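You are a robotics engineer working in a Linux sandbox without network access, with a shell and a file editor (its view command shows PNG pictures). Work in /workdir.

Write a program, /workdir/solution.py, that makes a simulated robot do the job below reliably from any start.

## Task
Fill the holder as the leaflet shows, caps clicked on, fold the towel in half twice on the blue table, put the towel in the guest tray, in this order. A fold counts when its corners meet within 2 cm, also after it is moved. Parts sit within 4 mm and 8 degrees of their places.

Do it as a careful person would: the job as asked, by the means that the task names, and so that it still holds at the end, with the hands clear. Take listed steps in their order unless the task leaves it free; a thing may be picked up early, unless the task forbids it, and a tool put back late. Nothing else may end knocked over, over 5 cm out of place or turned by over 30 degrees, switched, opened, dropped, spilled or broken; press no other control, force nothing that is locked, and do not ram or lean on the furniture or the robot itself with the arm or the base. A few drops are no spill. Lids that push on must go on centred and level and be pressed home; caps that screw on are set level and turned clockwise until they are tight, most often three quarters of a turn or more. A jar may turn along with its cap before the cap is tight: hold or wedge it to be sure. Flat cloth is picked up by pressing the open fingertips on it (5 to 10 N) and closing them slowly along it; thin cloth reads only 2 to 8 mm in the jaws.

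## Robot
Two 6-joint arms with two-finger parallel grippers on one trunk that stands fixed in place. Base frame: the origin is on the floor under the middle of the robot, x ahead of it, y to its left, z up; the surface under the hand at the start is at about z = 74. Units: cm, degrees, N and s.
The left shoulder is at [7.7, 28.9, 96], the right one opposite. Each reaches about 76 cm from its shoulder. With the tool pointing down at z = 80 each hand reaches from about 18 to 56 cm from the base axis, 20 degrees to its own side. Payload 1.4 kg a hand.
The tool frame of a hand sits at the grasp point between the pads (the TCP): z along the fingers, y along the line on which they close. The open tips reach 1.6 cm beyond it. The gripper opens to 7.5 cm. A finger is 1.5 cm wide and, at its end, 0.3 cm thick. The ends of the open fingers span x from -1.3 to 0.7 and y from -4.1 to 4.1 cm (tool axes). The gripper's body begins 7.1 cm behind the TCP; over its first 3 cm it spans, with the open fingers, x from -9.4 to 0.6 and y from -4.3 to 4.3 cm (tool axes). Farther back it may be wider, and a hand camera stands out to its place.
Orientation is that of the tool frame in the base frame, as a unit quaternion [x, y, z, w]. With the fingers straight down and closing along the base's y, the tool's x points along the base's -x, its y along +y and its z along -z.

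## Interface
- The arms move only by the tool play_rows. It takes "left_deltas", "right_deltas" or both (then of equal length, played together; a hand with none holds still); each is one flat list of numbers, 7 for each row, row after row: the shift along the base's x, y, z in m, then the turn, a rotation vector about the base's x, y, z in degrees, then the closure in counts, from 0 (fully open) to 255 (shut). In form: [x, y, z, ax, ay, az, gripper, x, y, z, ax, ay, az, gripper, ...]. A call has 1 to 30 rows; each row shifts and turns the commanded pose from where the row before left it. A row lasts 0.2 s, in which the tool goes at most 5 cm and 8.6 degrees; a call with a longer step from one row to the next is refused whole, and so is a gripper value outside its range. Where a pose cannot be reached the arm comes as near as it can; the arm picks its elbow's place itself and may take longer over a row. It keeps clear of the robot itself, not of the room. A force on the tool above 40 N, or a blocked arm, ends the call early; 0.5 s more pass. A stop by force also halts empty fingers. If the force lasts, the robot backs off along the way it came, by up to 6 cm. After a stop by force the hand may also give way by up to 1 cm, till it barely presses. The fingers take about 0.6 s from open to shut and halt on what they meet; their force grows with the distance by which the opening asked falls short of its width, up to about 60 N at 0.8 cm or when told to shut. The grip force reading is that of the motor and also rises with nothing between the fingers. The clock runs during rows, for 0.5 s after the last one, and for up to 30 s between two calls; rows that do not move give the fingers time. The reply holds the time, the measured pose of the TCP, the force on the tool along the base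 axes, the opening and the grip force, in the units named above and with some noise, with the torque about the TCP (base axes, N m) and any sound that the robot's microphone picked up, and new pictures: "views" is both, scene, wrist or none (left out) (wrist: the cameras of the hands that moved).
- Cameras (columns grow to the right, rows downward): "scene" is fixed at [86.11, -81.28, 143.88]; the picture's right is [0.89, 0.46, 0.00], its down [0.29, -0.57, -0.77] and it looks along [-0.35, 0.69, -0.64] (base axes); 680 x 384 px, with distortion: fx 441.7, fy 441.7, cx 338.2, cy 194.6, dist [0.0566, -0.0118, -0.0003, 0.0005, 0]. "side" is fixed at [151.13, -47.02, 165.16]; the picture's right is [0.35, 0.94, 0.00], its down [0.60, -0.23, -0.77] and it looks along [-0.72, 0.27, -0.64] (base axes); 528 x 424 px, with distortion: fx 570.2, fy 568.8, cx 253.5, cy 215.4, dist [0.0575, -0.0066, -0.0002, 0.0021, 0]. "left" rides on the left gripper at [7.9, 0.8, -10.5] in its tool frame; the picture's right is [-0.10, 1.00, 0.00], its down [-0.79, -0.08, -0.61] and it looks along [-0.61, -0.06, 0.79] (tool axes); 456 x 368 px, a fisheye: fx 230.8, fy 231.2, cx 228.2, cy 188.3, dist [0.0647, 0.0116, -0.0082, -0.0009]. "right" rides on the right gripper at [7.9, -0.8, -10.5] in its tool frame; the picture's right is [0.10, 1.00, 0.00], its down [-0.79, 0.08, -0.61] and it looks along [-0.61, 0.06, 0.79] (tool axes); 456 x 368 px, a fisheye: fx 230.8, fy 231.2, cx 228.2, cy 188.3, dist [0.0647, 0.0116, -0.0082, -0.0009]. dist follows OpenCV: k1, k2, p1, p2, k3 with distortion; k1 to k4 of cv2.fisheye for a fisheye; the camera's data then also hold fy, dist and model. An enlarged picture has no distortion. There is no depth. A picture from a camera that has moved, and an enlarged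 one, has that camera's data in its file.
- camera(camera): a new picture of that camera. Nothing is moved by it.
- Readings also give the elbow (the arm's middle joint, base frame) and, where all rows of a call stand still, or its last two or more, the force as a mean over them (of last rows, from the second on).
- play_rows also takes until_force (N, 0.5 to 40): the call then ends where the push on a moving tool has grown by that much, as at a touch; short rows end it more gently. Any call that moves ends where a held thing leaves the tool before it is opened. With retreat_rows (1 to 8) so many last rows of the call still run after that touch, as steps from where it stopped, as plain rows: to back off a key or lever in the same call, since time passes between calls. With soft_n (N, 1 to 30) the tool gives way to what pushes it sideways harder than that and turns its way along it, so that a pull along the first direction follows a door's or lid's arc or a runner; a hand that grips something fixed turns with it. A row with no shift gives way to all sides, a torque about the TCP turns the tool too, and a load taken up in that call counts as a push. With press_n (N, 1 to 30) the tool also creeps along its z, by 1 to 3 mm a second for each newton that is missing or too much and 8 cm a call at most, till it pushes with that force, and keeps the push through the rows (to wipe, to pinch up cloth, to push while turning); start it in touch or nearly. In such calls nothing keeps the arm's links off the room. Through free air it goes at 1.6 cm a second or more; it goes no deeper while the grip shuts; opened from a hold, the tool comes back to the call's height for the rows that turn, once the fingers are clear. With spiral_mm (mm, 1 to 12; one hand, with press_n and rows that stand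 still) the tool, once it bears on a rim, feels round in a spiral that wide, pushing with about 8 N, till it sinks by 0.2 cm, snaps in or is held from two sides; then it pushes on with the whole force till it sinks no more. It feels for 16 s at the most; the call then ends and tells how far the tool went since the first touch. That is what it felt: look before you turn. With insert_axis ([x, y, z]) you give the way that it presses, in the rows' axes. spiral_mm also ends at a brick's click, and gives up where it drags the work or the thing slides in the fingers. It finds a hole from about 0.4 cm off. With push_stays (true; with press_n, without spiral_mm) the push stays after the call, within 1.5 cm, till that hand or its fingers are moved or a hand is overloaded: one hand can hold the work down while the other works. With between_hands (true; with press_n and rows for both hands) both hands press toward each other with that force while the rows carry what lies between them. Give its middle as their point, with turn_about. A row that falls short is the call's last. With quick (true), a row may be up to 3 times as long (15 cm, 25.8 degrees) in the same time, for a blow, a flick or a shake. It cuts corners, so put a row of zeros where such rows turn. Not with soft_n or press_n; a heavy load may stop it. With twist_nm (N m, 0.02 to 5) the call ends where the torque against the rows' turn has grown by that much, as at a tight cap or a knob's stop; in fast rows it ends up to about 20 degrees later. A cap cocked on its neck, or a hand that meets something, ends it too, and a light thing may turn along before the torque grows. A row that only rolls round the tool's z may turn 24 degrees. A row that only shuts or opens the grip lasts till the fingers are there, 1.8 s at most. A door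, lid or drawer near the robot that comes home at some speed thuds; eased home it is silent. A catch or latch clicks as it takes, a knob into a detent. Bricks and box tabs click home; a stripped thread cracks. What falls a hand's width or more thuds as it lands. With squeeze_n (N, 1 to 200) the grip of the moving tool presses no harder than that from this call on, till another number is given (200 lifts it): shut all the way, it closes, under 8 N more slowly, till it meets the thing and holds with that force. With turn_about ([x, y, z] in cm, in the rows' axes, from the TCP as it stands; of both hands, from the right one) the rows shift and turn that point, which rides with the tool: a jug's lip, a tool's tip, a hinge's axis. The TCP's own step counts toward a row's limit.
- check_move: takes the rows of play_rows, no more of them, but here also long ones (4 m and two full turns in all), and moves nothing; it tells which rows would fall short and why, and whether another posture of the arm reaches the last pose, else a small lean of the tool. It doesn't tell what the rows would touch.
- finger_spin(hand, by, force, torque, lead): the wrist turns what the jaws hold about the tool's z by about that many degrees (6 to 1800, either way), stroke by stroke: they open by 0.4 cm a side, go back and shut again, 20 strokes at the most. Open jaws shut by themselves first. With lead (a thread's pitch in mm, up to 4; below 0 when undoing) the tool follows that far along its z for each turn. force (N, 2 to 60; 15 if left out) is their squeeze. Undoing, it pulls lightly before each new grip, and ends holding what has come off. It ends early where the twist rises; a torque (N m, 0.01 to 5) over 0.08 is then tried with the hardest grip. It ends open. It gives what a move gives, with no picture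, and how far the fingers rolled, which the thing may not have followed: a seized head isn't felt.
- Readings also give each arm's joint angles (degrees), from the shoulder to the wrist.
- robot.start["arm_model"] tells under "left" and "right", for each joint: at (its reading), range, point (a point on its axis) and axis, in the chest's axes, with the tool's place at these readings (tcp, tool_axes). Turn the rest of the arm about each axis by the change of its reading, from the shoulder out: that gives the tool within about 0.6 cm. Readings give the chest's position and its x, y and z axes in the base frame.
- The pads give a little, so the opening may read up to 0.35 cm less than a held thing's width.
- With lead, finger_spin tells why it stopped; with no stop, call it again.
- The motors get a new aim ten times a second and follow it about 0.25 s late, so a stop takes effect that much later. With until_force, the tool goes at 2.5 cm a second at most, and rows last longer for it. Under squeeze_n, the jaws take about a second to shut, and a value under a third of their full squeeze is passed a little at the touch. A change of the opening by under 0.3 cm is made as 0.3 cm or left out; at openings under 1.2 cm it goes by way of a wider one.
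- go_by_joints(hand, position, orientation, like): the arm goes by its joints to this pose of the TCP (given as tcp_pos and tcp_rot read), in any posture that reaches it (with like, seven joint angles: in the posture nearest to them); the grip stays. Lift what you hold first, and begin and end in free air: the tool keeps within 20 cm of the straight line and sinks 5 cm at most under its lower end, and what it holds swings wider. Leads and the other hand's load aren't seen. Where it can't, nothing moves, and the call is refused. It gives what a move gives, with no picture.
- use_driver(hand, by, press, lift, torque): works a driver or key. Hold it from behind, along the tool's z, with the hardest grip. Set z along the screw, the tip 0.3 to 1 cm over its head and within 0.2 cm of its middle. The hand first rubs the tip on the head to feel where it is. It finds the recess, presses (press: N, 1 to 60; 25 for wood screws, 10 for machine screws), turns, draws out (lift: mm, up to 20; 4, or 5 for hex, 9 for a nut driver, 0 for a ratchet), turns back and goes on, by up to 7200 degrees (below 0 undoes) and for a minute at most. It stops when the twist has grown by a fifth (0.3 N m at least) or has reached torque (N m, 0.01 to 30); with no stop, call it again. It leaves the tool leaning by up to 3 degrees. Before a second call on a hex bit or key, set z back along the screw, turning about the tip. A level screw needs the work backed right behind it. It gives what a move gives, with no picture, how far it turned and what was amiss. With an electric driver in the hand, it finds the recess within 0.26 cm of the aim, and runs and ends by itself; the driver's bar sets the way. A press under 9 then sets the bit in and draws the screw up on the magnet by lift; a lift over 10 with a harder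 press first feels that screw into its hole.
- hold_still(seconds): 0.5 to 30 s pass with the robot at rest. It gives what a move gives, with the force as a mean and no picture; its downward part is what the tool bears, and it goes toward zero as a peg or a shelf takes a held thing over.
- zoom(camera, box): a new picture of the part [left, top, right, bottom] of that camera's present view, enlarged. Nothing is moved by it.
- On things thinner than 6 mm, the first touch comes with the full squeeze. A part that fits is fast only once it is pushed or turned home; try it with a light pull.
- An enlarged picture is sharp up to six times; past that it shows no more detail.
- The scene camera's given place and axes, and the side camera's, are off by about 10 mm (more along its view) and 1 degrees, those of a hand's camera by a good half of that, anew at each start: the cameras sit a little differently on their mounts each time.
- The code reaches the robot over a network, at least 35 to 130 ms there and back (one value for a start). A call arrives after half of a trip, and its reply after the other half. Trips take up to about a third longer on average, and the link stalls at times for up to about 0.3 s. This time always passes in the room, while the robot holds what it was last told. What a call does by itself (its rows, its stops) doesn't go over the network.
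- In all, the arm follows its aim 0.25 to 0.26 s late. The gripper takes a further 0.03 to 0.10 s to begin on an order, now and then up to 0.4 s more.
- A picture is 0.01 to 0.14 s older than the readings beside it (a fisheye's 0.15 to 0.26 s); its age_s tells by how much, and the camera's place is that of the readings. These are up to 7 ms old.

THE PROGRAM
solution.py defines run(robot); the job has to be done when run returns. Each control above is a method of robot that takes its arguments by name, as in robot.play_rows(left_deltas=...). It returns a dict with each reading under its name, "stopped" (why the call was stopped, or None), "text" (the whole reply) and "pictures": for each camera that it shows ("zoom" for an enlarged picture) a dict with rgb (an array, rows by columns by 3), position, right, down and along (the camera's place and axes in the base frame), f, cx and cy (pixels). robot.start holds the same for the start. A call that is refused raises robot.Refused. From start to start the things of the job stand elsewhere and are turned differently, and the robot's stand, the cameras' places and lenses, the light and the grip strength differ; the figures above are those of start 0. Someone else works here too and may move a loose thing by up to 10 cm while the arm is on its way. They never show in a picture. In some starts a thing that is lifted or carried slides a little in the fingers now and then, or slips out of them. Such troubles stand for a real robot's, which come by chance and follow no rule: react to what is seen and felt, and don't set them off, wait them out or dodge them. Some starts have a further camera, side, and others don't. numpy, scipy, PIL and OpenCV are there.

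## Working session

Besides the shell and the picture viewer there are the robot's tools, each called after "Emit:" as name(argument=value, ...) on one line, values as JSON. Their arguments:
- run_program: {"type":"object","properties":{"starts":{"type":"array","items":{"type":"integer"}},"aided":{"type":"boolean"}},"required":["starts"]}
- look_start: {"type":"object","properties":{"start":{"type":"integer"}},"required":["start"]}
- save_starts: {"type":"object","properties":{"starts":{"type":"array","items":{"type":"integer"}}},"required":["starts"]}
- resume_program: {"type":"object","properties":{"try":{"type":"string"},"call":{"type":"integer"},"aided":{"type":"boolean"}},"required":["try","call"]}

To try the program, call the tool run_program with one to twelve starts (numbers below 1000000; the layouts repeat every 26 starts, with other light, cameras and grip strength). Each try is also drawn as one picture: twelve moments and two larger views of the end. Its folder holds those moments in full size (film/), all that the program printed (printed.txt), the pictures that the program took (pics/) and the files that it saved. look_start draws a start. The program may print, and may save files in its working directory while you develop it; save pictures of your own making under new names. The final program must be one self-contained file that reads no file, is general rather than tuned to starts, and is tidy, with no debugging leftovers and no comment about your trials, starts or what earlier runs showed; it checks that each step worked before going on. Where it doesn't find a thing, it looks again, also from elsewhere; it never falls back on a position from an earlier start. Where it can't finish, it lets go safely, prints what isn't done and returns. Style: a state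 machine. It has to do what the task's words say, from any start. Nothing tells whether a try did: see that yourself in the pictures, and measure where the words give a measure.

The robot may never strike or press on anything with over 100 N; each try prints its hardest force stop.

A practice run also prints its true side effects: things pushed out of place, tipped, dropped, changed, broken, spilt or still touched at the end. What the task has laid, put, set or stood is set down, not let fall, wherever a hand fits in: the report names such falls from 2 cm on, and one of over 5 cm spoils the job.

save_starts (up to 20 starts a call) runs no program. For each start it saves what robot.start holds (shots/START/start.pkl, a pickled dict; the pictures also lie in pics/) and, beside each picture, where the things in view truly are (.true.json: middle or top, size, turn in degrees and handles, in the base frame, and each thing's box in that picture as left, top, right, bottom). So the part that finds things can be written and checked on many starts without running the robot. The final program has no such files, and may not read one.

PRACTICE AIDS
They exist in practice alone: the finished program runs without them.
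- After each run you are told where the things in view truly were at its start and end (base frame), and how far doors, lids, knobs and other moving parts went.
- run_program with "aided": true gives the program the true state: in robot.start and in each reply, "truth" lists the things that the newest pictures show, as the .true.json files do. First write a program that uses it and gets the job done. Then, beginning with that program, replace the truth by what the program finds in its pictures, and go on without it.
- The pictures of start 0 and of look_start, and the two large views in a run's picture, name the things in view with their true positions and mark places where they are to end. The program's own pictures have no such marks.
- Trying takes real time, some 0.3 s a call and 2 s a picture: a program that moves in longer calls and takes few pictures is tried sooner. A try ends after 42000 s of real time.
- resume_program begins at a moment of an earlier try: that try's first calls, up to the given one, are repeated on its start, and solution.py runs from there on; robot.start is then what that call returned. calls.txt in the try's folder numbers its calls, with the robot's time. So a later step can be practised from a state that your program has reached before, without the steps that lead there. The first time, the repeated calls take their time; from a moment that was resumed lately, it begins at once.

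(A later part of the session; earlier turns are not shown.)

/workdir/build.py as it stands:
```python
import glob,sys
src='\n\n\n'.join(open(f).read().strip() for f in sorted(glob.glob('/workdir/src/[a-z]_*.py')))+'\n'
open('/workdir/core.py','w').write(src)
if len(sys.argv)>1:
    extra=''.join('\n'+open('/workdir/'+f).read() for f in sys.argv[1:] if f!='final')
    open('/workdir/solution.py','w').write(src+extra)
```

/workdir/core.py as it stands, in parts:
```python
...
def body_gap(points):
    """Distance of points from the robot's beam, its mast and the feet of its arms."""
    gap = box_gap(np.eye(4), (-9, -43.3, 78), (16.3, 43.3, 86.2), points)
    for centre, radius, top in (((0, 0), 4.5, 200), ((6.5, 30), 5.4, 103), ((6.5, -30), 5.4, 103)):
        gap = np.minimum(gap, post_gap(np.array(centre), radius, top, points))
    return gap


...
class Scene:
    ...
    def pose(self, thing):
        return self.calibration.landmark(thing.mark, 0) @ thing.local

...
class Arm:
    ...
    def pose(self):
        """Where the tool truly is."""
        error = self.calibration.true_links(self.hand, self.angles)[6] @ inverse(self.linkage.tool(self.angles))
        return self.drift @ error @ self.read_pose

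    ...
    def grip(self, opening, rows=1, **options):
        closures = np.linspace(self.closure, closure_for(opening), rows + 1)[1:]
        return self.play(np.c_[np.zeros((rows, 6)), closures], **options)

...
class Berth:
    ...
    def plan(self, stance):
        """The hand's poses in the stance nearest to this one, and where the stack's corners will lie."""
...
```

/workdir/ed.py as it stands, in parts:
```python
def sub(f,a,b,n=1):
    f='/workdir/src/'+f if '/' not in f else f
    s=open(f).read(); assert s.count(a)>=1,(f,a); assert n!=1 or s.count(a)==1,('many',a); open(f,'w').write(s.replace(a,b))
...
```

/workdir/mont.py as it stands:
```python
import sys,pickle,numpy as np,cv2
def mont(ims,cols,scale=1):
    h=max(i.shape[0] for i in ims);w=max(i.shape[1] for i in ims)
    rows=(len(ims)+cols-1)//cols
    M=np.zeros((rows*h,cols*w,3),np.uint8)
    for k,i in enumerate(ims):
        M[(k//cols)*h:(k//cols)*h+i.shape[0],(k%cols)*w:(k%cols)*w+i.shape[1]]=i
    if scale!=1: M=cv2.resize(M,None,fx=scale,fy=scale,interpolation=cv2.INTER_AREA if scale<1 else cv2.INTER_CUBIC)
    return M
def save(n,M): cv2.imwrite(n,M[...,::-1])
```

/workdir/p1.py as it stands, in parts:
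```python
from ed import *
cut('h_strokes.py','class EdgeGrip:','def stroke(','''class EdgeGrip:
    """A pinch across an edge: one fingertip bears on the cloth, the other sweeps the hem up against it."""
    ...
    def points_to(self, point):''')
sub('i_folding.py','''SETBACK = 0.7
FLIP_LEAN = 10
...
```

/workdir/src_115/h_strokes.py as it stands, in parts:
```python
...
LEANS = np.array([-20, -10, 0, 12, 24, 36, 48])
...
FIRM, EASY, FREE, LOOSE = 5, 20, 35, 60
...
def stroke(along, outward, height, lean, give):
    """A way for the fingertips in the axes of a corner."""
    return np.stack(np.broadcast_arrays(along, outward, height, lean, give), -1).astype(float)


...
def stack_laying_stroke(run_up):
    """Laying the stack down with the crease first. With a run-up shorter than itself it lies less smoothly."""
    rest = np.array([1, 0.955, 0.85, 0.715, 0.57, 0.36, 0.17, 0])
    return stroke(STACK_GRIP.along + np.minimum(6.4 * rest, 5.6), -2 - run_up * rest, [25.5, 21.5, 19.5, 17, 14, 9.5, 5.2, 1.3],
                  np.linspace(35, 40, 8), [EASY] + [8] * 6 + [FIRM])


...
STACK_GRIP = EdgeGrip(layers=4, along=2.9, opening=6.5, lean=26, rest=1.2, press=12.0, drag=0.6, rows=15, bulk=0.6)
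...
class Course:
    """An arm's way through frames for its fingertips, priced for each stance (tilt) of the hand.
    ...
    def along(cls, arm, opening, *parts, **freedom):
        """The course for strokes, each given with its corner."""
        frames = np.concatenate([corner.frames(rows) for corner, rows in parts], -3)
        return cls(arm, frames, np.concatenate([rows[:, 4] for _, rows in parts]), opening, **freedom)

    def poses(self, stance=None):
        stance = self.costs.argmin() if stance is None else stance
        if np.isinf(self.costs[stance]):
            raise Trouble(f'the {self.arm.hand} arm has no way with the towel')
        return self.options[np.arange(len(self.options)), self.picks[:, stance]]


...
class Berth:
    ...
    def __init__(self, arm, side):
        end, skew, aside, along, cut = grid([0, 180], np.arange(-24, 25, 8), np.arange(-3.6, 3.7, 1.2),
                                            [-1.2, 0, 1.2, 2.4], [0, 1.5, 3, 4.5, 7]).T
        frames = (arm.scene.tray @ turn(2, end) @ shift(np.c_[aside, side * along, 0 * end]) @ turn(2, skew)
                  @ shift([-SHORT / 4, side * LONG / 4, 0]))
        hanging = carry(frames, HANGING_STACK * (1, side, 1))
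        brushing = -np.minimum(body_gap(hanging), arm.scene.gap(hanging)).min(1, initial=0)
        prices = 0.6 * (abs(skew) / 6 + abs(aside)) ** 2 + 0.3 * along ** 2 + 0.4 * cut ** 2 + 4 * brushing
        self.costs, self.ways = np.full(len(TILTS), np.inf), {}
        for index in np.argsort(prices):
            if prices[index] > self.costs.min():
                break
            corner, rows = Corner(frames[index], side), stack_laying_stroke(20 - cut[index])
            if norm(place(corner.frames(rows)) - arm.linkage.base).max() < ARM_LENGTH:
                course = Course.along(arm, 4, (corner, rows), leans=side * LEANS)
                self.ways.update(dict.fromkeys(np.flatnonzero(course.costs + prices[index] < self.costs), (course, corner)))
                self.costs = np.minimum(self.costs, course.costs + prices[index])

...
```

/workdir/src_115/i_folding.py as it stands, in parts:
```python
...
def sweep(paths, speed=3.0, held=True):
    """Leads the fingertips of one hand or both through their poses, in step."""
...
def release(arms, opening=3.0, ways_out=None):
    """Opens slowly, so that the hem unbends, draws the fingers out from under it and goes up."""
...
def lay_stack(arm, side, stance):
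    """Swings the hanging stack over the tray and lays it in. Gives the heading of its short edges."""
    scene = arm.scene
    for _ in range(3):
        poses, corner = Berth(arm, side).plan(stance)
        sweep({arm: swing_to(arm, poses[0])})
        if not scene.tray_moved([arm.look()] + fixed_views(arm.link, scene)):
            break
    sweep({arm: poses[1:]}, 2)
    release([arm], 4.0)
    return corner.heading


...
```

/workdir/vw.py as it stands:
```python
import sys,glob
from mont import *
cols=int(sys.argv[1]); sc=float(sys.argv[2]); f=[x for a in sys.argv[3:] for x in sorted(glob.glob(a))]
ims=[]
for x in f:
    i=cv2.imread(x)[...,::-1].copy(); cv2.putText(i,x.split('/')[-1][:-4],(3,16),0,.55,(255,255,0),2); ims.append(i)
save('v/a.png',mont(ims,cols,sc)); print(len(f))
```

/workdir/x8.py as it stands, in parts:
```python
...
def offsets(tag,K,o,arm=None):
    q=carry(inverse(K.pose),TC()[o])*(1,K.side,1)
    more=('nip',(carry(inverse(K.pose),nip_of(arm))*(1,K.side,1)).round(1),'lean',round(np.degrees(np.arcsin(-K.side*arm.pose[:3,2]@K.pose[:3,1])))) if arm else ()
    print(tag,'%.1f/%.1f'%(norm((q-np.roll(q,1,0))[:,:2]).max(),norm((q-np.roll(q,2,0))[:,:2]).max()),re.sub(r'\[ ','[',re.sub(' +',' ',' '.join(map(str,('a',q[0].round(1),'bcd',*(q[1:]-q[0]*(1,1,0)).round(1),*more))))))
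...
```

Emit:
resume_program(try="114_start276", call=902, aided=true)

```text
start 276: the program ran to its end; ended at 1857 s after 25 calls; force stops 0; side effects: none; picture: runs/117_start276/film.png
truly, at the start (base frame, cm): mini shampoo bottle middle [36.3, -7.2, 77.6], turned 46.0 degrees; mini hair oil bottle middle [21.5, 8.5, 77.6], turned 44.0 degrees; mini body wash bottle middle [27.3, 11.8, 77.6], turned -112.0 degrees; mini lotion bottle middle [49.8, 18.4, 77.6], turned -54.0 degrees; talc shaker middle [50.9, 29.9, 77.3], turned 132.0 degrees; bottle cap middle [42.7, 35.5, 74.8], turned 35.0 degrees; bottle cap middle [31.3, 40.8, 74.8], turned 17.0 degrees; bottle cap middle [30.2, 0.8, 74.8], turned -6.0 degrees; bottle cap middle [50.4, 7.9, 74.8], turned -76.0 degrees; towel middle [57.3, -15.8, 76.4], its own corners [[51.0, -8.3, 74.3], [56.1, -20.8, 74.3], [56.6, -24.3, 78.3], [57.0, -3.5, 74.5]], 23% lying open; blue table top [64.3, 4.9, 74.0], turned -45.0 degrees; tray top [76.8, -30.0, 74.5], turned -45.0 degrees; bottle holder middle [63.3, 3.9, 75.2], turned -45.0 degrees
truly, at the end (base frame, cm): mini shampoo bottle middle [55.3, 11.9, 78.4], turned 77.0 degrees; mini hair oil bottle middle [59.3, 7.8, 78.4], turned 150.0 degrees; mini body wash bottle middle [63.1, 3.9, 78.4], turned -36.0 degrees; mini lotion bottle middle [67.1, 0.0, 78.4], turned -66.0 degrees; talc shaker middle [71.3, -4.0, 78.1], turned 106.0 degrees; bottle cap middle [67.1, 0.0, 81.9], turned 1.0 degrees; bottle cap middle [59.3, 7.8, 81.9], turned -44.0 degrees; bottle cap middle [63.1, 3.9, 81.9], turned 20.0 degrees; bottle cap middle [55.3, 11.9, 81.9], turned -129.0 degrees; towel middle [75.0, -28.4, 75.9], its own corners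 [[65.8, -31.6, 74.8], [64.8, -31.9, 76.4], [64.4, -33.1, 75.7], [64.1, -32.6, 74.8]], 25% lying open; blue table top [64.3, 4.9, 74.0], turned -45.0 degrees; tray top [76.8, -30.0, 74.5], turned -45.0 degrees
276 code='grip(along=1.9)'
0 1.4/1.4 a [0. 0. 0.3] bcd [-0.4 0.1 0.9] [0.4 0.1 1.5] [-0.1 -1.3 2.1]
right gap 0.93
p 1.4/1.1 a [0.3 -0.8 0.6] bcd [-0.5 0.5 1.1] [0.3 1.1 1.7] [-0.4 1.4 3.3] nip [1.9 -0.9 0.3] lean 31
tilt 35.0
l 0.8/0.6 a [1.1 -2.7 2.5] bcd [-0.6 0.4 3.2] [0.1 0.6 4.1] [-0.1 0.6 5.6] nip [2.6 -3.3 2.6] lean 19
F 2.0/2.1 a [1.1 -0.8 0.8] bcd [-0.5 1.9 0.8] [0.1 2.1 1.7] [-0.5 0.9 2.4]
```

Emit:
resume_program(try="114_start276", call=902, aided=true)

```text
start 276: the program ran to its end; ended at 1856 s after 24 calls; force stops 0; side effects: none; picture: runs/118_start276/film.png
truly, at the start (base frame, cm): mini shampoo bottle middle [36.3, -7.2, 77.6], turned 46.0 degrees; mini hair oil bottle middle [21.5, 8.5, 77.6], turned 44.0 degrees; mini body wash bottle middle [27.3, 11.8, 77.6], turned -112.0 degrees; mini lotion bottle middle [49.8, 18.4, 77.6], turned -54.0 degrees; talc shaker middle [50.9, 29.9, 77.3], turned 132.0 degrees; bottle cap middle [42.7, 35.5, 74.8], turned 35.0 degrees; bottle cap middle [31.3, 40.8, 74.8], turned 17.0 degrees; bottle cap middle [30.2, 0.8, 74.8], turned -6.0 degrees; bottle cap middle [50.4, 7.9, 74.8], turned -76.0 degrees; towel middle [57.3, -15.8, 76.4], its own corners [[51.0, -8.3, 74.3], [56.1, -20.8, 74.3], [56.6, -24.3, 78.3], [57.0, -3.5, 74.5]], 23% lying open; blue table top [64.3, 4.9, 74.0], turned -45.0 degrees; tray top [76.8, -30.0, 74.5], turned -45.0 degrees; bottle holder middle [63.3, 3.9, 75.2], turned -45.0 degrees
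truly, at the end (base frame, cm): mini shampoo bottle middle [55.3, 11.9, 78.4], turned 77.0 degrees; mini hair oil bottle middle [59.3, 7.8, 78.4], turned 150.0 degrees; mini body wash bottle middle [63.1, 3.9, 78.4], turned -36.0 degrees; mini lotion bottle middle [67.1, 0.0, 78.4], turned -66.0 degrees; talc shaker middle [71.3, -4.0, 78.1], turned 106.0 degrees; bottle cap middle [67.1, 0.0, 81.9], turned 1.0 degrees; bottle cap middle [59.3, 7.8, 81.9], turned -44.0 degrees; bottle cap middle [63.1, 3.9, 81.9], turned 20.0 degrees; bottle cap middle [55.3, 11.9, 81.9], turned -129.0 degrees; towel middle [74.1, -29.7, 75.9], its own corners [[63.5, -32.9, 74.8], [64.0, -33.2, 76.7], [63.4, -33.9, 76.0], [63.1, -33.3, 75.4]], 25% lying open; blue table top [64.3, 4.9, 74.0], turned -45.0 degrees; tray top [76.8, -30.0, 74.5], turned -45.0 degrees
276 code='grip(along=2.3)'
0 1.4/1.4 a [0. 0. 0.3] bcd [-0.4 0.1 0.9] [0.4 0.1 1.5] [-0.1 -1.3 2.1]
right gap 1.16
p 1.3/2.1 a [0.4 -0.7 0.3] bcd [0.1 1.3 0.7] [0.9 1.9 3.1] [-0. 1.2 3.5] nip [2.6 -1.1 0.2] lean 34
tilt 27.5
l 1.4/1.6 a [1. -2.1 1.8] bcd [0. 0.8 3.1] [1.4 0.7 5.9] [0.7 0.4 5.7] nip [3.1 -3.2 2.4] lean 21
F 0.9/1.0 a [0.4 0.5 0.8] bcd [0. 0.6 1.4] [0.6 0.8 2. ] [0.6 -0.1 2.7]
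```

Emit:
resume_program(try="114_start276", call=902, aided=true)

```text
start 276: the program ran to its end; ended at 1854 s after 25 calls; force stops 0; side effects: none; picture: runs/119_start276/film.png
truly, at the start (base frame, cm): mini shampoo bottle middle [36.3, -7.2, 77.6], turned 46.0 degrees; mini hair oil bottle middle [21.5, 8.5, 77.6], turned 44.0 degrees; mini body wash bottle middle [27.3, 11.8, 77.6], turned -112.0 degrees; mini lotion bottle middle [49.8, 18.4, 77.6], turned -54.0 degrees; talc shaker middle [50.9, 29.9, 77.3], turned 132.0 degrees; bottle cap middle [42.7, 35.5, 74.8], turned 35.0 degrees; bottle cap middle [31.3, 40.8, 74.8], turned 17.0 degrees; bottle cap middle [30.2, 0.8, 74.8], turned -6.0 degrees; bottle cap middle [50.4, 7.9, 74.8], turned -76.0 degrees; towel middle [57.3, -15.8, 76.4], its own corners [[51.0, -8.3, 74.3], [56.1, -20.8, 74.3], [56.6, -24.3, 78.3], [57.0, -3.5, 74.5]], 23% lying open; blue table top [64.3, 4.9, 74.0], turned -45.0 degrees; tray top [76.8, -30.0, 74.5], turned -45.0 degrees; bottle holder middle [63.3, 3.9, 75.2], turned -45.0 degrees
truly, at the end (base frame, cm): mini shampoo bottle middle [55.3, 11.9, 78.4], turned 77.0 degrees; mini hair oil bottle middle [59.3, 7.8, 78.4], turned 150.0 degrees; mini body wash bottle middle [63.1, 3.9, 78.4], turned -36.0 degrees; mini lotion bottle middle [67.1, 0.0, 78.4], turned -66.0 degrees; talc shaker middle [71.3, -4.0, 78.1], turned 106.0 degrees; bottle cap middle [67.1, 0.0, 81.9], turned 1.0 degrees; bottle cap middle [59.3, 7.8, 81.9], turned -44.0 degrees; bottle cap middle [63.1, 3.9, 81.9], turned 20.0 degrees; bottle cap middle [55.3, 11.9, 81.9], turned -129.0 degrees; towel middle [73.6, -30.1, 76.3], its own corners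 [[63.9, -30.8, 74.8], [63.3, -32.1, 76.3], [63.0, -32.9, 75.3], [63.0, -31.4, 75.1]], 24% lying open; blue table top [64.3, 4.9, 74.0], turned -45.0 degrees; tray top [76.8, -30.0, 74.5], turned -45.0 degrees
276 code='grip(along=3.8)'
0 1.4/1.4 a [0. 0. 0.3] bcd [-0.4 0.1 0.9] [0.4 0.1 1.5] [-0.1 -1.3 2.1]
right gap 1.13
p 1.0/1.0 a [1.2 0.3 0.3] bcd [-0.3 0.9 1.6] [-0. 0.5 2.4] [-0.4 -0.1 4.2] nip [4. -1.3 0.3] lean 29
tilt 27.5
l 0.7/0.8 a [2.4 -0.7 1.7] bcd [-0.1 0.3 3.4] [-0.4 -0.3 4.7] [-0.2 -0.6 6.5] nip [4.6 -3.4 2.7] lean 22
F 1.5/2.3 a [0.4 -1.1 0.8] bcd [-0.2 1.1 1.1] [0.9 2.1 1.3] [0.5 1.3 2.3]
```

```bash
cd /workdir; python vw.py 2 1 'runs/117_start276/z*laid*' 'runs/117_start276/z*free*' 'runs/118_start276/z*laid*' 'runs/118_start276/z*free*' 'runs/119_start276/z*laid*' 'runs/119_start276/z*free*'
```

```text
6
```

View /workdir/v/a.png

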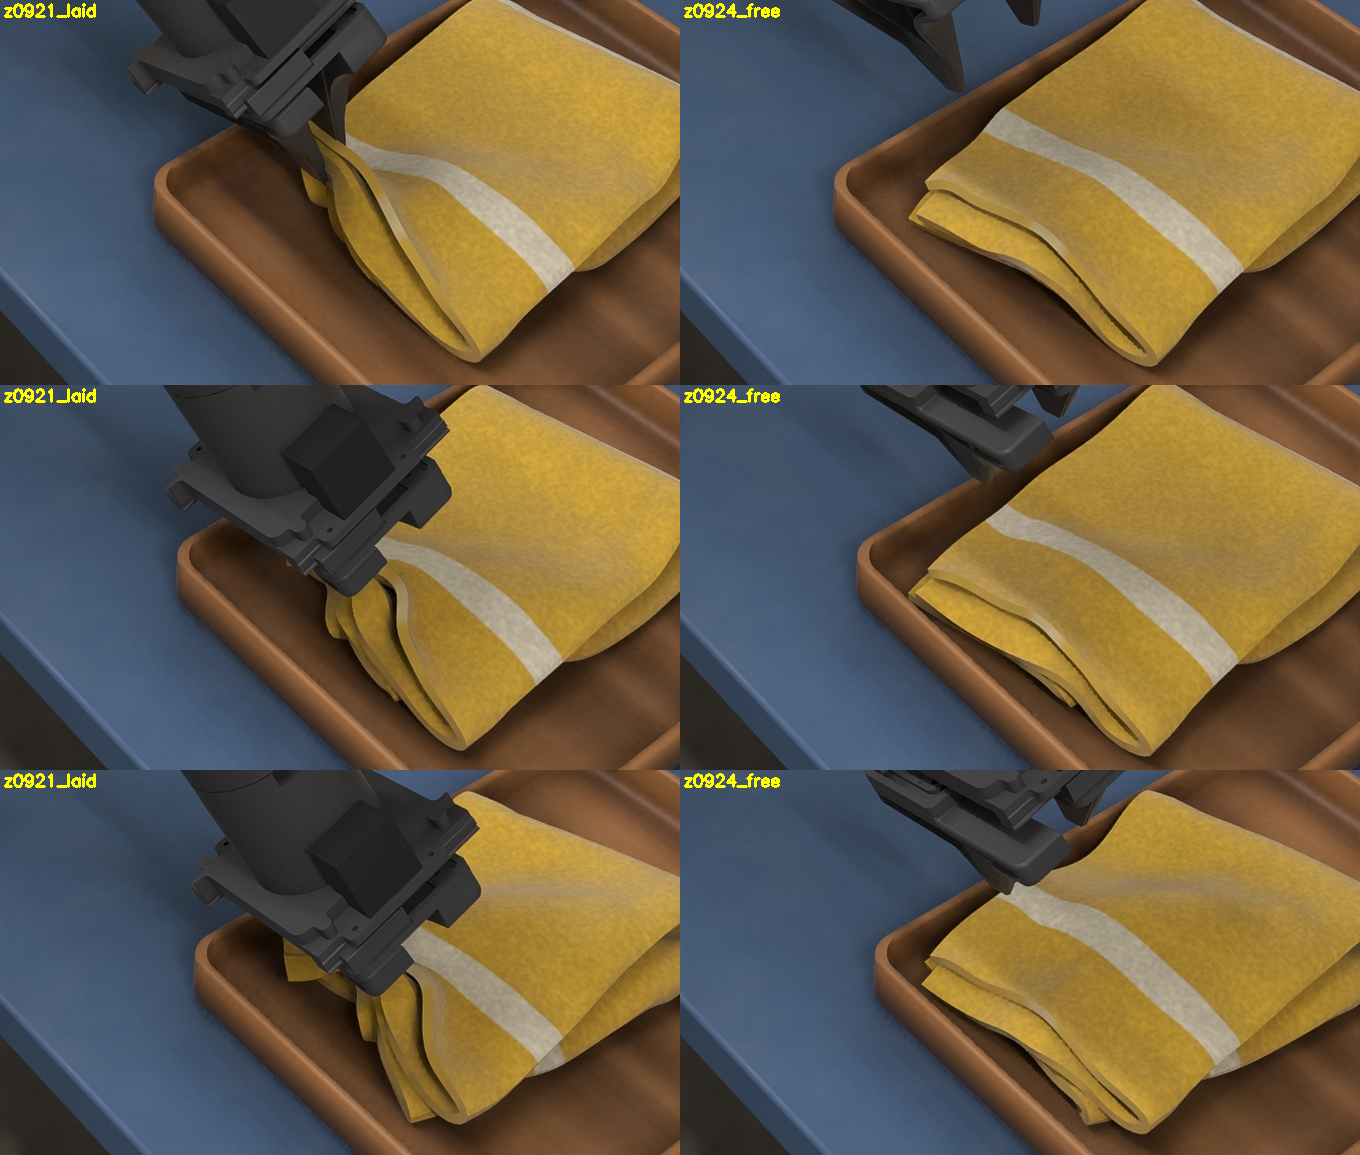

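```bash
cd /workdir && cat > variants.txt <<'E'
276 code='grip(along=1.9)',rel=[(0,0.5,0.7,28,0),(0,0,1.6,28,3),(0,3,3.5,28,3)]
276 code='grip(along=1.9)',rel=[(0,0,0.3,0,4),(0,2.5,2.5,15,4)]
276 code='grip(along=3.8)',rel=[(0,0.5,0.7,28,0),(0,0,1.6,28,3),(0,3,3.5,28,3)]
E
```

```text
(no output)
```

Emit:
resume_program(try="114_start276", call=902, aided=true)

```text
start 276: the program ran to its end; ended at 1853 s after 28 calls; force stops 0; side effects: none; picture: runs/120_start276/film.png
truly, at the start (base frame, cm): mini shampoo bottle middle [36.3, -7.2, 77.6], turned 46.0 degrees; mini hair oil bottle middle [21.5, 8.5, 77.6], turned 44.0 degrees; mini body wash bottle middle [27.3, 11.8, 77.6], turned -112.0 degrees; mini lotion bottle middle [49.8, 18.4, 77.6], turned -54.0 degrees; talc shaker middle [50.9, 29.9, 77.3], turned 132.0 degrees; bottle cap middle [42.7, 35.5, 74.8], turned 35.0 degrees; bottle cap middle [31.3, 40.8, 74.8], turned 17.0 degrees; bottle cap middle [30.2, 0.8, 74.8], turned -6.0 degrees; bottle cap middle [50.4, 7.9, 74.8], turned -76.0 degrees; towel middle [57.3, -15.8, 76.4], its own corners [[51.0, -8.3, 74.3], [56.1, -20.8, 74.3], [56.6, -24.3, 78.3], [57.0, -3.5, 74.5]], 23% lying open; blue table top [64.3, 4.9, 74.0], turned -45.0 degrees; tray top [76.8, -30.0, 74.5], turned -45.0 degrees; bottle holder middle [63.3, 3.9, 75.2], turned -45.0 degrees
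truly, at the end (base frame, cm): mini shampoo bottle middle [55.3, 11.9, 78.4], turned 77.0 degrees; mini hair oil bottle middle [59.3, 7.8, 78.4], turned 150.0 degrees; mini body wash bottle middle [63.1, 3.9, 78.4], turned -36.0 degrees; mini lotion bottle middle [67.1, 0.0, 78.4], turned -66.0 degrees; talc shaker middle [71.3, -4.0, 78.1], turned 106.0 degrees; bottle cap middle [67.1, 0.0, 81.9], turned 1.0 degrees; bottle cap middle [59.3, 7.8, 81.9], turned -44.0 degrees; bottle cap middle [63.1, 3.9, 81.9], turned 20.0 degrees; bottle cap middle [55.3, 11.9, 81.9], turned -129.0 degrees; towel middle [74.0, -29.5, 75.9], its own corners [[63.3, -32.6, 74.8], [63.6, -32.4, 76.7], [63.2, -33.6, 76.0], [63.0, -32.9, 75.3]], 25% lying open; blue table top [64.3, 4.9, 74.0], turned -45.0 degrees; tray top [76.8, -30.0, 74.5], turned -45.0 degrees
276 code='grip(along=1.9)',rel=[(0,0.5,0.7,28,0),(0,0,1.6,28,3),(0,3,3.5,28,3)]
0 1.4/1.4 a [0. 0. 0.3] bcd [-0.4 0.1 0.9] [0.4 0.1 1.5] [-0.1 -1.3 2.1]
right gap 1.13
p 1.1/1.3 a [0.2 -1. 0.3] bcd [-0.4 0.3 0.9] [0.2 1.3 2. ] [-0.5 0.9 3.2] nip [1.8 -1.1 0.3] lean 31
tilt 35.0
l 0.8/0.8 a [0.6 -2.6 2.1] bcd [-0.2 0.4 2.9] [0.2 0.8 4.3] [0.2 0.8 5.3] nip [2.6 -3.1 2.5] lean 19
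r 2.1/1.6 a [-0. -1.2 1.6] bcd [-0.3 0.7 2.2] [0.3 1.6 3.3] [0.2 2.1 4.3] nip [1.9 -1.5 2.1] lean 37
r 1.3/1.9 a [-0.1 -0.7 1.2] bcd [-0.3 0.7 2.1] [0.3 1.8 3.3] [0. 1.3 4.8] nip [1.6 -1.8 2.4] lean 37
r 0.9/0.8 a [0.1 1.7 0.8] bcd [0. 0.4 1.4] [0.4 0.4 3.5] [0. -0.4 3.3] nip [1.6 1.1 4.1] lean 37
F 1.3/1.0 a [0.1 1.7 0.8] bcd [0. 0.4 1.3] [0.6 0.8 2. ] [0.1 -0.4 2.7]
```

Emit:
resume_program(try="114_start276", call=902, aided=true)

```text
start 276: the program ran to its end; ended at 1862 s after 27 calls; force stops 0; side effects: none; picture: runs/121_start276/film.png
truly, at the start (base frame, cm): mini shampoo bottle middle [36.3, -7.2, 77.6], turned 46.0 degrees; mini hair oil bottle middle [21.5, 8.5, 77.6], turned 44.0 degrees; mini body wash bottle middle [27.3, 11.8, 77.6], turned -112.0 degrees; mini lotion bottle middle [49.8, 18.4, 77.6], turned -54.0 degrees; talc shaker middle [50.9, 29.9, 77.3], turned 132.0 degrees; bottle cap middle [42.7, 35.5, 74.8], turned 35.0 degrees; bottle cap middle [31.3, 40.8, 74.8], turned 17.0 degrees; bottle cap middle [30.2, 0.8, 74.8], turned -6.0 degrees; bottle cap middle [50.4, 7.9, 74.8], turned -76.0 degrees; towel middle [57.3, -15.8, 76.4], its own corners [[51.0, -8.3, 74.3], [56.1, -20.8, 74.3], [56.6, -24.3, 78.3], [57.0, -3.5, 74.5]], 23% lying open; blue table top [64.3, 4.9, 74.0], turned -45.0 degrees; tray top [76.8, -30.0, 74.5], turned -45.0 degrees; bottle holder middle [63.3, 3.9, 75.2], turned -45.0 degrees
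truly, at the end (base frame, cm): mini shampoo bottle middle [55.3, 11.9, 78.4], turned 77.0 degrees; mini hair oil bottle middle [59.3, 7.8, 78.4], turned 150.0 degrees; mini body wash bottle middle [63.1, 3.9, 78.4], turned -36.0 degrees; mini lotion bottle middle [67.1, 0.0, 78.4], turned -66.0 degrees; talc shaker middle [71.3, -4.0, 78.1], turned 106.0 degrees; bottle cap middle [67.1, 0.0, 81.9], turned 1.0 degrees; bottle cap middle [59.3, 7.8, 81.9], turned -44.0 degrees; bottle cap middle [63.1, 3.9, 81.9], turned 20.0 degrees; bottle cap middle [55.3, 11.9, 81.9], turned -129.0 degrees; towel middle [74.8, -28.5, 75.9], its own corners [[65.4, -31.6, 74.8], [64.4, -32.1, 76.5], [64.2, -33.0, 75.3], [63.8, -32.6, 74.8]], 25% lying open; blue table top [64.3, 4.9, 74.0], turned -45.0 degrees; tray top [76.7, -30.1, 74.5], turned -45.0 degrees
276 code='grip(along=1.9)',rel=[(0,0,0.3,0,4),(0,2.5,2.5,15,4)]
0 1.4/1.4 a [0. 0. 0.3] bcd [-0.4 0.1 0.9] [0.4 0.1 1.5] [-0.1 -1.3 2.1]
right gap 0.93
p 1.3/1.2 a [0.4 -0.9 0.5] bcd [-0.5 0.4 0.9] [0.1 1.2 2. ] [-0.4 1.2 3.4] nip [2.1 -1.2 0.3] lean 31
tilt 35.0
l 0.7/0.6 a [0.8 -2.7 2.5] bcd [-0.5 0.5 2.9] [0.1 0.6 4.3] [-0. 0.6 5.6] nip [2.4 -3.4 2.5] lean 19
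r 1.7/1.9 a [0.6 -1.4 1.2] bcd [-0.6 1.6 1.3] [-0.2 1.9 2.9] [-0.6 0.8 3.8] nip [1.9 -2.2 1.5] lean 16
r 1.9/1.8 a [0.8 -0.5 0.8] bcd [-0.4 1.8 0.8] [0.1 1.8 1.3] [-0.4 1.1 2.5] nip [1.6 0.3 3.1] lean 28
F 1.9/1.8 a [0.8 -0.5 0.8] bcd [-0.4 1.8 0.8] [0.1 1.8 1.3] [-0.4 1.1 2.5]
```

Emit:
resume_program(try="114_start276", call=902, aided=true)

```text
start 276: the program ran to its end; ended at 1856 s after 28 calls; force stops 0; side effects: none; picture: runs/122_start276/film.png
truly, at the start (base frame, cm): mini shampoo bottle middle [36.3, -7.2, 77.6], turned 46.0 degrees; mini hair oil bottle middle [21.5, 8.5, 77.6], turned 44.0 degrees; mini body wash bottle middle [27.3, 11.8, 77.6], turned -112.0 degrees; mini lotion bottle middle [49.8, 18.4, 77.6], turned -54.0 degrees; talc shaker middle [50.9, 29.9, 77.3], turned 132.0 degrees; bottle cap middle [42.7, 35.5, 74.8], turned 35.0 degrees; bottle cap middle [31.3, 40.8, 74.8], turned 17.0 degrees; bottle cap middle [30.2, 0.8, 74.8], turned -6.0 degrees; bottle cap middle [50.4, 7.9, 74.8], turned -76.0 degrees; towel middle [57.3, -15.8, 76.4], its own corners [[51.0, -8.3, 74.3], [56.1, -20.8, 74.3], [56.6, -24.3, 78.3], [57.0, -3.5, 74.5]], 23% lying open; blue table top [64.3, 4.9, 74.0], turned -45.0 degrees; tray top [76.8, -30.0, 74.5], turned -45.0 degrees; bottle holder middle [63.3, 3.9, 75.2], turned -45.0 degrees
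truly, at the end (base frame, cm): mini shampoo bottle middle [55.3, 11.9, 78.4], turned 77.0 degrees; mini hair oil bottle middle [59.3, 7.8, 78.4], turned 150.0 degrees; mini body wash bottle middle [63.1, 3.9, 78.4], turned -36.0 degrees; mini lotion bottle middle [67.1, 0.0, 78.4], turned -66.0 degrees; talc shaker middle [71.3, -4.0, 78.1], turned 106.0 degrees; bottle cap middle [67.1, 0.0, 81.9], turned 1.0 degrees; bottle cap middle [59.3, 7.8, 81.9], turned -44.0 degrees; bottle cap middle [63.1, 3.9, 81.9], turned 20.0 degrees; bottle cap middle [55.3, 11.9, 81.9], turned -129.0 degrees; towel middle [73.9, -30.6, 76.3], its own corners [[64.6, -33.2, 75.0], [63.5, -33.3, 77.1], [63.3, -33.5, 75.9], [63.2, -32.4, 75.4]], 24% lying open; blue table top [64.3, 4.9, 74.0], turned -45.0 degrees; tray top [76.8, -30.0, 74.5], turned -45.0 degrees
276 code='grip(along=3.8)',rel=[(0,0.5,0.7,28,0),(0,0,1.6,28,3),(0,3,3.5,28,3)]
0 1.4/1.4 a [0. 0. 0.3] bcd [-0.4 0.1 0.9] [0.4 0.1 1.5] [-0.1 -1.3 2.1]
right gap 1.13
p 0.9/0.6 a [0.7 0.5 0.2] bcd [-0.2 0.9 1.1] [0.1 0.6 1.9] [-0.1 0.6 4. ] nip [3.9 -1. 0.2] lean 30
tilt 35.0
l 1.5/1.6 a [2.7 -0.7 2.1] bcd [-0.8 -0. 3.1] [-1.3 -0.8 4.3] [-1.1 -1. 6.4] nip [4.6 -3.5 2.8] lean 19
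r 1.5/1.6 a [2.3 0.8 0.9] bcd [-0.7 0.3 1.5] [-1.6 -0.3 2.8] [-1.3 0.6 5. ] nip [4. -1.8 2.3] lean 38
r 1.9/2.0 a [2.3 0.7 0.9] bcd [-1.9 0.4 1.3] [-2. 0.4 2.7] [-1.6 0.7 4.7] nip [3.6 -2. 2.3] lean 38
r 1.7/1.6 a [1.5 1.2 1.1] bcd [-1.7 0.4 1.6] [-0.9 1.3 3.1] [-0.8 0.8 3.8] nip [3.4 0.9 3.9] lean 37
F 1.6/1.3 a [1.4 1.2 1. ] bcd [-1.6 0.4 1.4] [-0.7 1.1 1.9] [-0.7 0.8 3.1]
```

```bash
cd /workdir && python - <<'E'
from ed import *
sub('h_strokes.py','''    """Laying the stack down with the crease first. With a run-up shorter than itself it lies less smoothly."""
    rest = np.array([1, 0.955, 0.85, 0.715, 0.57, 0.36, 0.17, 0])
    return stroke(STACK_GRIP.along + np.minimum(6.4 * rest, 5.6), -2 - run_up * rest, [25.5, 21.5, 19.5, 17, 14, 9.5, 5.2, 1.3],
                  np.linspace(35, 40, 8), [EASY] + [8] * 6 + [FIRM])
''','''    """Laying the stack down with the crease first, and the way out from under its hem, which smooths the lowest layer.

    With a run-up shorter than itself the stack lies less evenly.
    """
    rest = np.array([1, 0.955, 0.85, 0.715, 0.57, 0.36, 0.17, 0])
    lay = stroke(STACK_GRIP.along + np.minimum(6.4 * rest, 5.6), -2.8 - run_up * rest, [25.5, 21.5, 19.5, 17, 14, 9.5, 5.4, 2.6],
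                 np.linspace(35, 50, 8), [EASY] + [8] * 6 + [FIRM])
    return np.r_[lay, lay[-1:] + (0, 3, 2, 0, 3)]
''')
sub('h_strokes.py','course = Course.along(arm, 4, (corner, rows), leans=side * LEANS)','course = Course.along(arm, 3, (corner, rows), leans=side * LEANS)')
sub('i_folding.py','''    sweep({arm: poses[1:]}, 2)
    release([arm], 4.0)
''','''    sweep({arm: poses[1:-1]}, 2)
    release([arm], 3.0, [poses[-1:]])
''')
E
cat mj.py | head -60; cat mjall; cat surveys.txt | head -30
```

```text
from rp import *
import time
def mockjob(s):
    class F:
        class Refused(Exception): pass
        start=lay.start(s)
    job=Job(F()); sc=job.scene; T=lay.things(s); t=T['blue table']; W=flat_pose(*t['top'][:2],t['yaw'])
    sc.table=W@shift([0,-35.5,0]); sc.holder_mark=sc.calibration.add_landmark(*carry(W,[0,-1.5,0])[:2],t['yaw'])
    sc.tray=flat_pose(*T['tray']['top'][:2],T['tray']['yaw']); sc.leaflet=W@shift([0,5,0])
    for k in BOTTLES: th=sc.add(k,sc.hole(k),5); th.seated=th.capped=True
    return job,W
if __name__=='__main__':
  for s in map(int,sys.argv[1:]):
    job,W=mockjob(s); arms=job.arms; t0=time.time(); f=lambda F:(place(F)[:2].round(0),'un',carry(inverse(W),place(F))[:2].round(1),round(wrap(azimuth(F[:3,0])-azimuth(W[:3,1]))))
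    try: S,d=spreading_site(arms); print(s,"spread",*f(S)[1:],d,end=" ")
    except Trouble as e: print(s,e,end=' | ')
    try:
        F,sd=folding_site(arms); t1=time.time(); cs=Corner.pair(F); c1=[cheapest(hem_course(a,g,(c,FIRST_FOLD)) for g in (1,-1)) for a,c in zip(arms,cs)]; c0=[cheapest(hem_course(a,g,(p,PEEL),(c,FIRST_FOLD)) for g in (1,-1)) for a,p,c in zip(arms,Corner.pair(S),cs)]; print([round(c.cost,1) for c in c0],feasible(c0),end=' '); fl,en=cs[::sd]
        print('fold',*f(F),sd,[(round(c.cost,1),c.facing) for c in c1],'flip',[round(Course.along(a,5,(fl,SECOND_FOLD)).cost,1) for a in arms],end=' ')
        for a in arms:
            B=Berth(a,-sd); c=Course.along(a,7,(en,LIFT_STACK)).costs+B.costs; k=c.argmin()
            if c[k]<99: co=B.plan(k)[1]; H=carry(co.pose,HANGING_STACK*(1,co.side,1)); m=inverse(job.scene.tray)@co.moved(7.2,-LONG/4).pose; print(a.hand[0],round(c[k],1),TILTS[k],'berth',place(m)[:2].round(1),round(azimuth(m[:3,0])),'room %.1f'%body_gap(H).min(),end=' ')
        print('%.0fs'%(t1-t0))
    except Trouble as e: print(e,[(a.hand[0],sd,round(Berth(a,sd).costs.min(),1)) for a in arms for sd in(1,-1)])
#!/bin/bash
cd /workdir; python build.py; (python mj.py 0 2 4 6 8 10 12 14 16 18 20 22 24 > /tmp/a.txt & python mj.py 1 3 5 7 9 11 13 15 17 19 21 23 25 > /tmp/b.txt; wait); sort -n /tmp/a.txt /tmp/b.txt
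023_start0
023_start11
023_start16
023_start18
023_start24
023_start25
023_start29
023_start38
023_start4
023_start45
023_start7
023_start8
056_start52
056_start53
056_start54
056_start56
056_start57
056_start59
056_start60
056_start64
056_start66
056_start70
056_start71
056_start76
057_start100
057_start81
057_start84
057_start87
057_start88
057_start89
```

```bash
cd /workdir && python - <<'E'
s=open('mj.py').read()
s=s.replace("""'room %.1f'%body_gap(H).min(),end=' ')""","""'room %.1f'%body_gap(H).min(),'leans',[round(np.degrees(np.arcsin(abs(p[2,1])))) for p in B.plan(k)[0]],end=' ')""")
open('mj.py','w').write(s)
s=open('x8.py').read()
s=s.replace("round(np.degrees(np.arcsin(-K.side*arm.pose[:3,2]@K.pose[:3,1])))","round(np.degrees(np.arcsin(abs(arm.pose[2,1]))))")
open('x8.py','w').write(s)
E
./mjall > mj_new.txt; sed 's/.*flip//' mj_new.txt | cat -n | cut -c1-200
cat > variants.txt <<'E'
276 code='grip(along=1.9)'
276 code='grip(along=1.9)'
276 code='grip(along=2.9)'
E
python build.py dev.py x8.py
```

```text
     1	 [inf, 1.4] r 7.6 35.0 berth [-0.5 -0. ] 0 room 57.3 leans [83, 85, 75, 65, 56, 46, 48, 30, 50] 23s
     2	 [1.2, inf] l 16.2 50.0 berth [-1.7 -1.2] 0 room 34.3 leans [83, 73, 75, 65, 68, 58, 48, 30, 30] r 2.6 12.5 berth [0.7 0. ] 0 room 35.9 leans [35, 37, 39, 41, 44, 46, 38, 30, 30] 31s
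     3	 [1.1, inf] l 3.1 12.5 berth [0.7 0. ] 0 room 38.6 leans [59, 61, 63, 53, 44, 46, 48, 40, 50] 19s
     4	 [1.5, inf] r 2.9 5.0 berth [0.7 0. ] 0 room 38.2 leans [35, 37, 39, 41, 44, 46, 48, 40, 50] 17s
     5	 [1.2, inf] l 4.6 35.0 berth [0.7 0. ] 0 room 53.2 leans [59, 73, 63, 53, 44, 46, 48, 30, 50] r 13.9 27.5 berth [ 0.7 -2.4] 0 room 51.3 leans [83, 85, 75, 65, 56, 46, 48, 30, 40] 21s
     6	 [1.2, inf] r 2.5 12.5 berth [0.7 0. ] 0 room 40.8 leans [35, 37, 39, 41, 44, 46, 48, 40, 40] 15s
     7	 [1.2, inf] r 2.5 12.5 berth [0.7 0. ] 0 room 44.1 leans [47, 49, 39, 41, 44, 46, 48, 40, 50] 19s
     8	 [1.3, inf] r 14.2 35.0 berth [-0.5 -2.4] 0 room 57.7 leans [83, 85, 75, 65, 56, 46, 48, 30, 40] 21s
     9	 [1.8, inf] l 6.3 35.0 berth [ 0.7 -0.1] -8 room 2.8 leans [71, 73, 63, 53, 44, 46, 28, 30, 30] r 14.1 5.0 berth [-0.6  2.7] 156 room 0.2 leans [35, 37, 39, 41, 44, 46, 60, 40, 50] 42s
    10	 [1.3, inf] l 16.8 50.0 berth [-1.7 -1.2] 0 room 37.9 leans [83, 85, 75, 77, 56, 46, 48, 30, 40] r 2.6 12.5 berth [0.7 0. ] 0 room 40.0 leans [35, 37, 39, 41, 44, 46, 48, 40, 40] 30s
    11	 [1.2, inf] r 2.5 12.5 berth [0.7 0. ] 0 room 41.2 leans [47, 37, 39, 41, 44, 46, 48, 40, 50] 20s
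    12	 [inf, 1.8] r 7.9 35.0 berth [ 0.7 -1.2] 0 room 58.2 leans [83, 85, 75, 65, 56, 46, 48, 30, 40] 21s
    13	 [1.2, inf] r 3.4 12.5 berth [1.9 0. ] 0 room 48.8 leans [47, 49, 39, 41, 44, 46, 48, 40, 50] 14s
    14	 [1.2, inf] r 2.5 12.5 berth [0.7 0. ] 0 room 37.2 leans [35, 37, 39, 41, 44, 46, 48, 40, 40] 21s
    15	 [1.5, inf] r 7.3 35.0 berth [ 0.7 -1.2] 0 room 59.2 leans [83, 73, 75, 65, 56, 46, 48, 30, 40] 20s
    16	 [inf, 1.8] r 6.1 35.0 berth [0.7 0. ] 0 room 56.8 leans [83, 73, 75, 65, 56, 46, 48, 30, 50] 17s
    17	 [inf, 1.4] r 10.0 35.0 berth [-0.5 -2.4] 0 room 60.5 leans [83, 85, 75, 65, 56, 46, 48, 30, 40] 21s
    18	 [inf, 1.4] r 5.9 35.0 berth [ 0.7 -0. ] 0 room 53.5 leans [71, 73, 63, 53, 56, 58, 48, 30, 50] 15s
    19	 [1.1, inf] l 7.6 12.5 berth [ 0.7 -1.2] 0 room 24.0 leans [83, 85, 75, 65, 56, 46, 38, 30, 30] r 5.6 5.0 berth [-0.7 -1.1] 172 room 3.6 leans [15, 17, 19, 21, 24, 26, 28, 30, 30] 17s
    20	 [1.1, inf] r 3.9 -2.5 berth [0.7 0. ] 0 room 32.3 leans [35, 37, 39, 41, 44, 46, 38, 30, 30] 31s
    21	 [1.2, inf] r 2.6 12.5 berth [0.7 0. ] 0 room 48.7 leans [47, 49, 39, 41, 44, 46, 48, 40, 50] 18s
    22	 [1.2, inf] r 2.6 12.5 berth [0.7 0. ] 0 room 37.5 leans [35, 37, 39, 41, 44, 46, 48, 30, 30] 16s
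    23	 [1.2, inf] r 3.3 -2.5 berth [0.7 0. ] 0 room 37.7 leans [35, 37, 39, 41, 44, 46, 38, 30, 30] 21s
    24	 [1.2, inf] r 3.1 5.0 berth [0.7 0. ] 0 room 44.8 leans [47, 37, 39, 41, 44, 46, 48, 40, 62] 15s
    25	 [1.1, inf] r 6.7 12.5 berth [-0.7 -1.1] 172 room 2.7 leans [15, 17, 19, 21, 24, 26, 28, 30, 30] 18s
    26	 [1.1, inf] r 3.7 -2.5 berth [0.7 0. ] 0 room 32.1 leans [35, 37, 39, 41, 44, 46, 48, 40, 30] 13s
```

Emit:
resume_program(try="114_start276", call=902, aided=true)

```text
start 276: the program ran to its end; ended at 1866 s after 26 calls; force stops 0; side effects: none; picture: runs/123_start276/film.png
truly, at the start (base frame, cm): mini shampoo bottle middle [36.3, -7.2, 77.6], turned 46.0 degrees; mini hair oil bottle middle [21.5, 8.5, 77.6], turned 44.0 degrees; mini body wash bottle middle [27.3, 11.8, 77.6], turned -112.0 degrees; mini lotion bottle middle [49.8, 18.4, 77.6], turned -54.0 degrees; talc shaker middle [50.9, 29.9, 77.3], turned 132.0 degrees; bottle cap middle [42.7, 35.5, 74.8], turned 35.0 degrees; bottle cap middle [31.3, 40.8, 74.8], turned 17.0 degrees; bottle cap middle [30.2, 0.8, 74.8], turned -6.0 degrees; bottle cap middle [50.4, 7.9, 74.8], turned -76.0 degrees; towel middle [57.3, -15.8, 76.4], its own corners [[51.0, -8.3, 74.3], [56.1, -20.8, 74.3], [56.6, -24.3, 78.3], [57.0, -3.5, 74.5]], 23% lying open; blue table top [64.3, 4.9, 74.0], turned -45.0 degrees; tray top [76.8, -30.0, 74.5], turned -45.0 degrees; bottle holder middle [63.3, 3.9, 75.2], turned -45.0 degrees
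truly, at the end (base frame, cm): mini shampoo bottle middle [55.3, 11.9, 78.4], turned 77.0 degrees; mini hair oil bottle middle [59.3, 7.8, 78.4], turned 150.0 degrees; mini body wash bottle middle [63.1, 3.9, 78.4], turned -36.0 degrees; mini lotion bottle middle [67.1, 0.0, 78.4], turned -66.0 degrees; talc shaker middle [71.3, -4.0, 78.1], turned 106.0 degrees; bottle cap middle [67.1, 0.0, 81.9], turned 1.0 degrees; bottle cap middle [59.3, 7.8, 81.9], turned -44.0 degrees; bottle cap middle [63.1, 3.9, 81.9], turned 20.0 degrees; bottle cap middle [55.3, 11.9, 81.9], turned -129.0 degrees; towel middle [74.4, -29.3, 75.9], its own corners [[65.1, -32.9, 74.9], [64.0, -32.5, 76.5], [63.6, -33.6, 76.0], [63.3, -33.2, 75.1]], 26% lying open; blue table top [64.3, 4.9, 74.0], turned -45.0 degrees; tray top [76.8, -30.0, 74.5], turned -45.0 degrees
276 code='grip(along=1.9)'
0 1.4/1.4 a [0. 0. 0.3] bcd [-0.4 0.1 0.9] [0.4 0.1 1.5] [-0.1 -1.3 2.1]
right gap 0.96
p 1.3/1.4 a [0.3 -0.7 0.6] bcd [-0.5 0.5 1. ] [0.2 1.4 2.1] [-0.4 1.3 3.2] nip [1.9 -0.9 0.3] lean 38
tilt 35.0
l 1.1/1.1 a [0.7 -2.9 2.7] bcd [-0.6 0.5 3.5] [0. 1.1 4.7] [0. 1.1 5.7] nip [2.3 -3.4 3. ] lean 32
F 1.8/1.7 a [1.5 -0.6 0.9] bcd [-1. 1.5 1.1] [-0.5 1.6 2. ] [-1.1 0.5 2.5]
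```

Emit:
resume_program(try="114_start276", call=902, aided=true)

```text
start 276: the program ran to its end; ended at 1851 s after 26 calls; force stops 0; side effects: none; picture: runs/124_start276/film.png
truly, at the start (base frame, cm): mini shampoo bottle middle [36.3, -7.2, 77.6], turned 46.0 degrees; mini hair oil bottle middle [21.5, 8.5, 77.6], turned 44.0 degrees; mini body wash bottle middle [27.3, 11.8, 77.6], turned -112.0 degrees; mini lotion bottle middle [49.8, 18.4, 77.6], turned -54.0 degrees; talc shaker middle [50.9, 29.9, 77.3], turned 132.0 degrees; bottle cap middle [42.7, 35.5, 74.8], turned 35.0 degrees; bottle cap middle [31.3, 40.8, 74.8], turned 17.0 degrees; bottle cap middle [30.2, 0.8, 74.8], turned -6.0 degrees; bottle cap middle [50.4, 7.9, 74.8], turned -76.0 degrees; towel middle [57.3, -15.8, 76.4], its own corners [[51.0, -8.3, 74.3], [56.1, -20.8, 74.3], [56.6, -24.3, 78.3], [57.0, -3.5, 74.5]], 23% lying open; blue table top [64.3, 4.9, 74.0], turned -45.0 degrees; tray top [76.8, -30.0, 74.5], turned -45.0 degrees; bottle holder middle [63.3, 3.9, 75.2], turned -45.0 degrees
truly, at the end (base frame, cm): mini shampoo bottle middle [55.3, 11.9, 78.4], turned 77.0 degrees; mini hair oil bottle middle [59.3, 7.8, 78.4], turned 150.0 degrees; mini body wash bottle middle [63.1, 3.9, 78.4], turned -36.0 degrees; mini lotion bottle middle [67.1, 0.0, 78.4], turned -66.0 degrees; talc shaker middle [71.3, -4.0, 78.1], turned 106.0 degrees; bottle cap middle [67.1, 0.0, 81.9], turned 1.0 degrees; bottle cap middle [59.3, 7.8, 81.9], turned -44.0 degrees; bottle cap middle [63.1, 3.9, 81.9], turned 20.0 degrees; bottle cap middle [55.3, 11.9, 81.9], turned -129.0 degrees; towel middle [74.5, -29.5, 75.9], its own corners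 [[65.0, -32.7, 74.9], [64.0, -32.6, 76.5], [63.7, -33.8, 75.8], [63.4, -33.4, 75.0]], 26% lying open; blue table top [64.3, 4.9, 74.0], turned -45.0 degrees; tray top [76.8, -30.0, 74.5], turned -45.0 degrees
276 code='grip(along=1.9)'
0 1.4/1.4 a [0. 0. 0.3] bcd [-0.4 0.1 0.9] [0.4 0.1 1.5] [-0.1 -1.3 2.1]
right gap 0.96
p 1.5/1.4 a [0.4 -1. 0.5] bcd [-0.5 0.6 1. ] [0.1 1.4 2. ] [-0.5 1.4 3.2] nip [2. -1.1 0.3] lean 38
tilt 35.0
l 1.4/1.1 a [0.8 -2.9 2.7] bcd [-0.6 0.5 3.3] [-0.1 1.1 4.6] [0. 1.4 5.7] nip [2.2 -3.5 3. ] lean 32
F 1.7/1.7 a [1.3 -0.6 0.9] bcd [-0.6 1.6 1. ] [-0.1 1.7 1.8] [-0.8 0.6 2.5]
```

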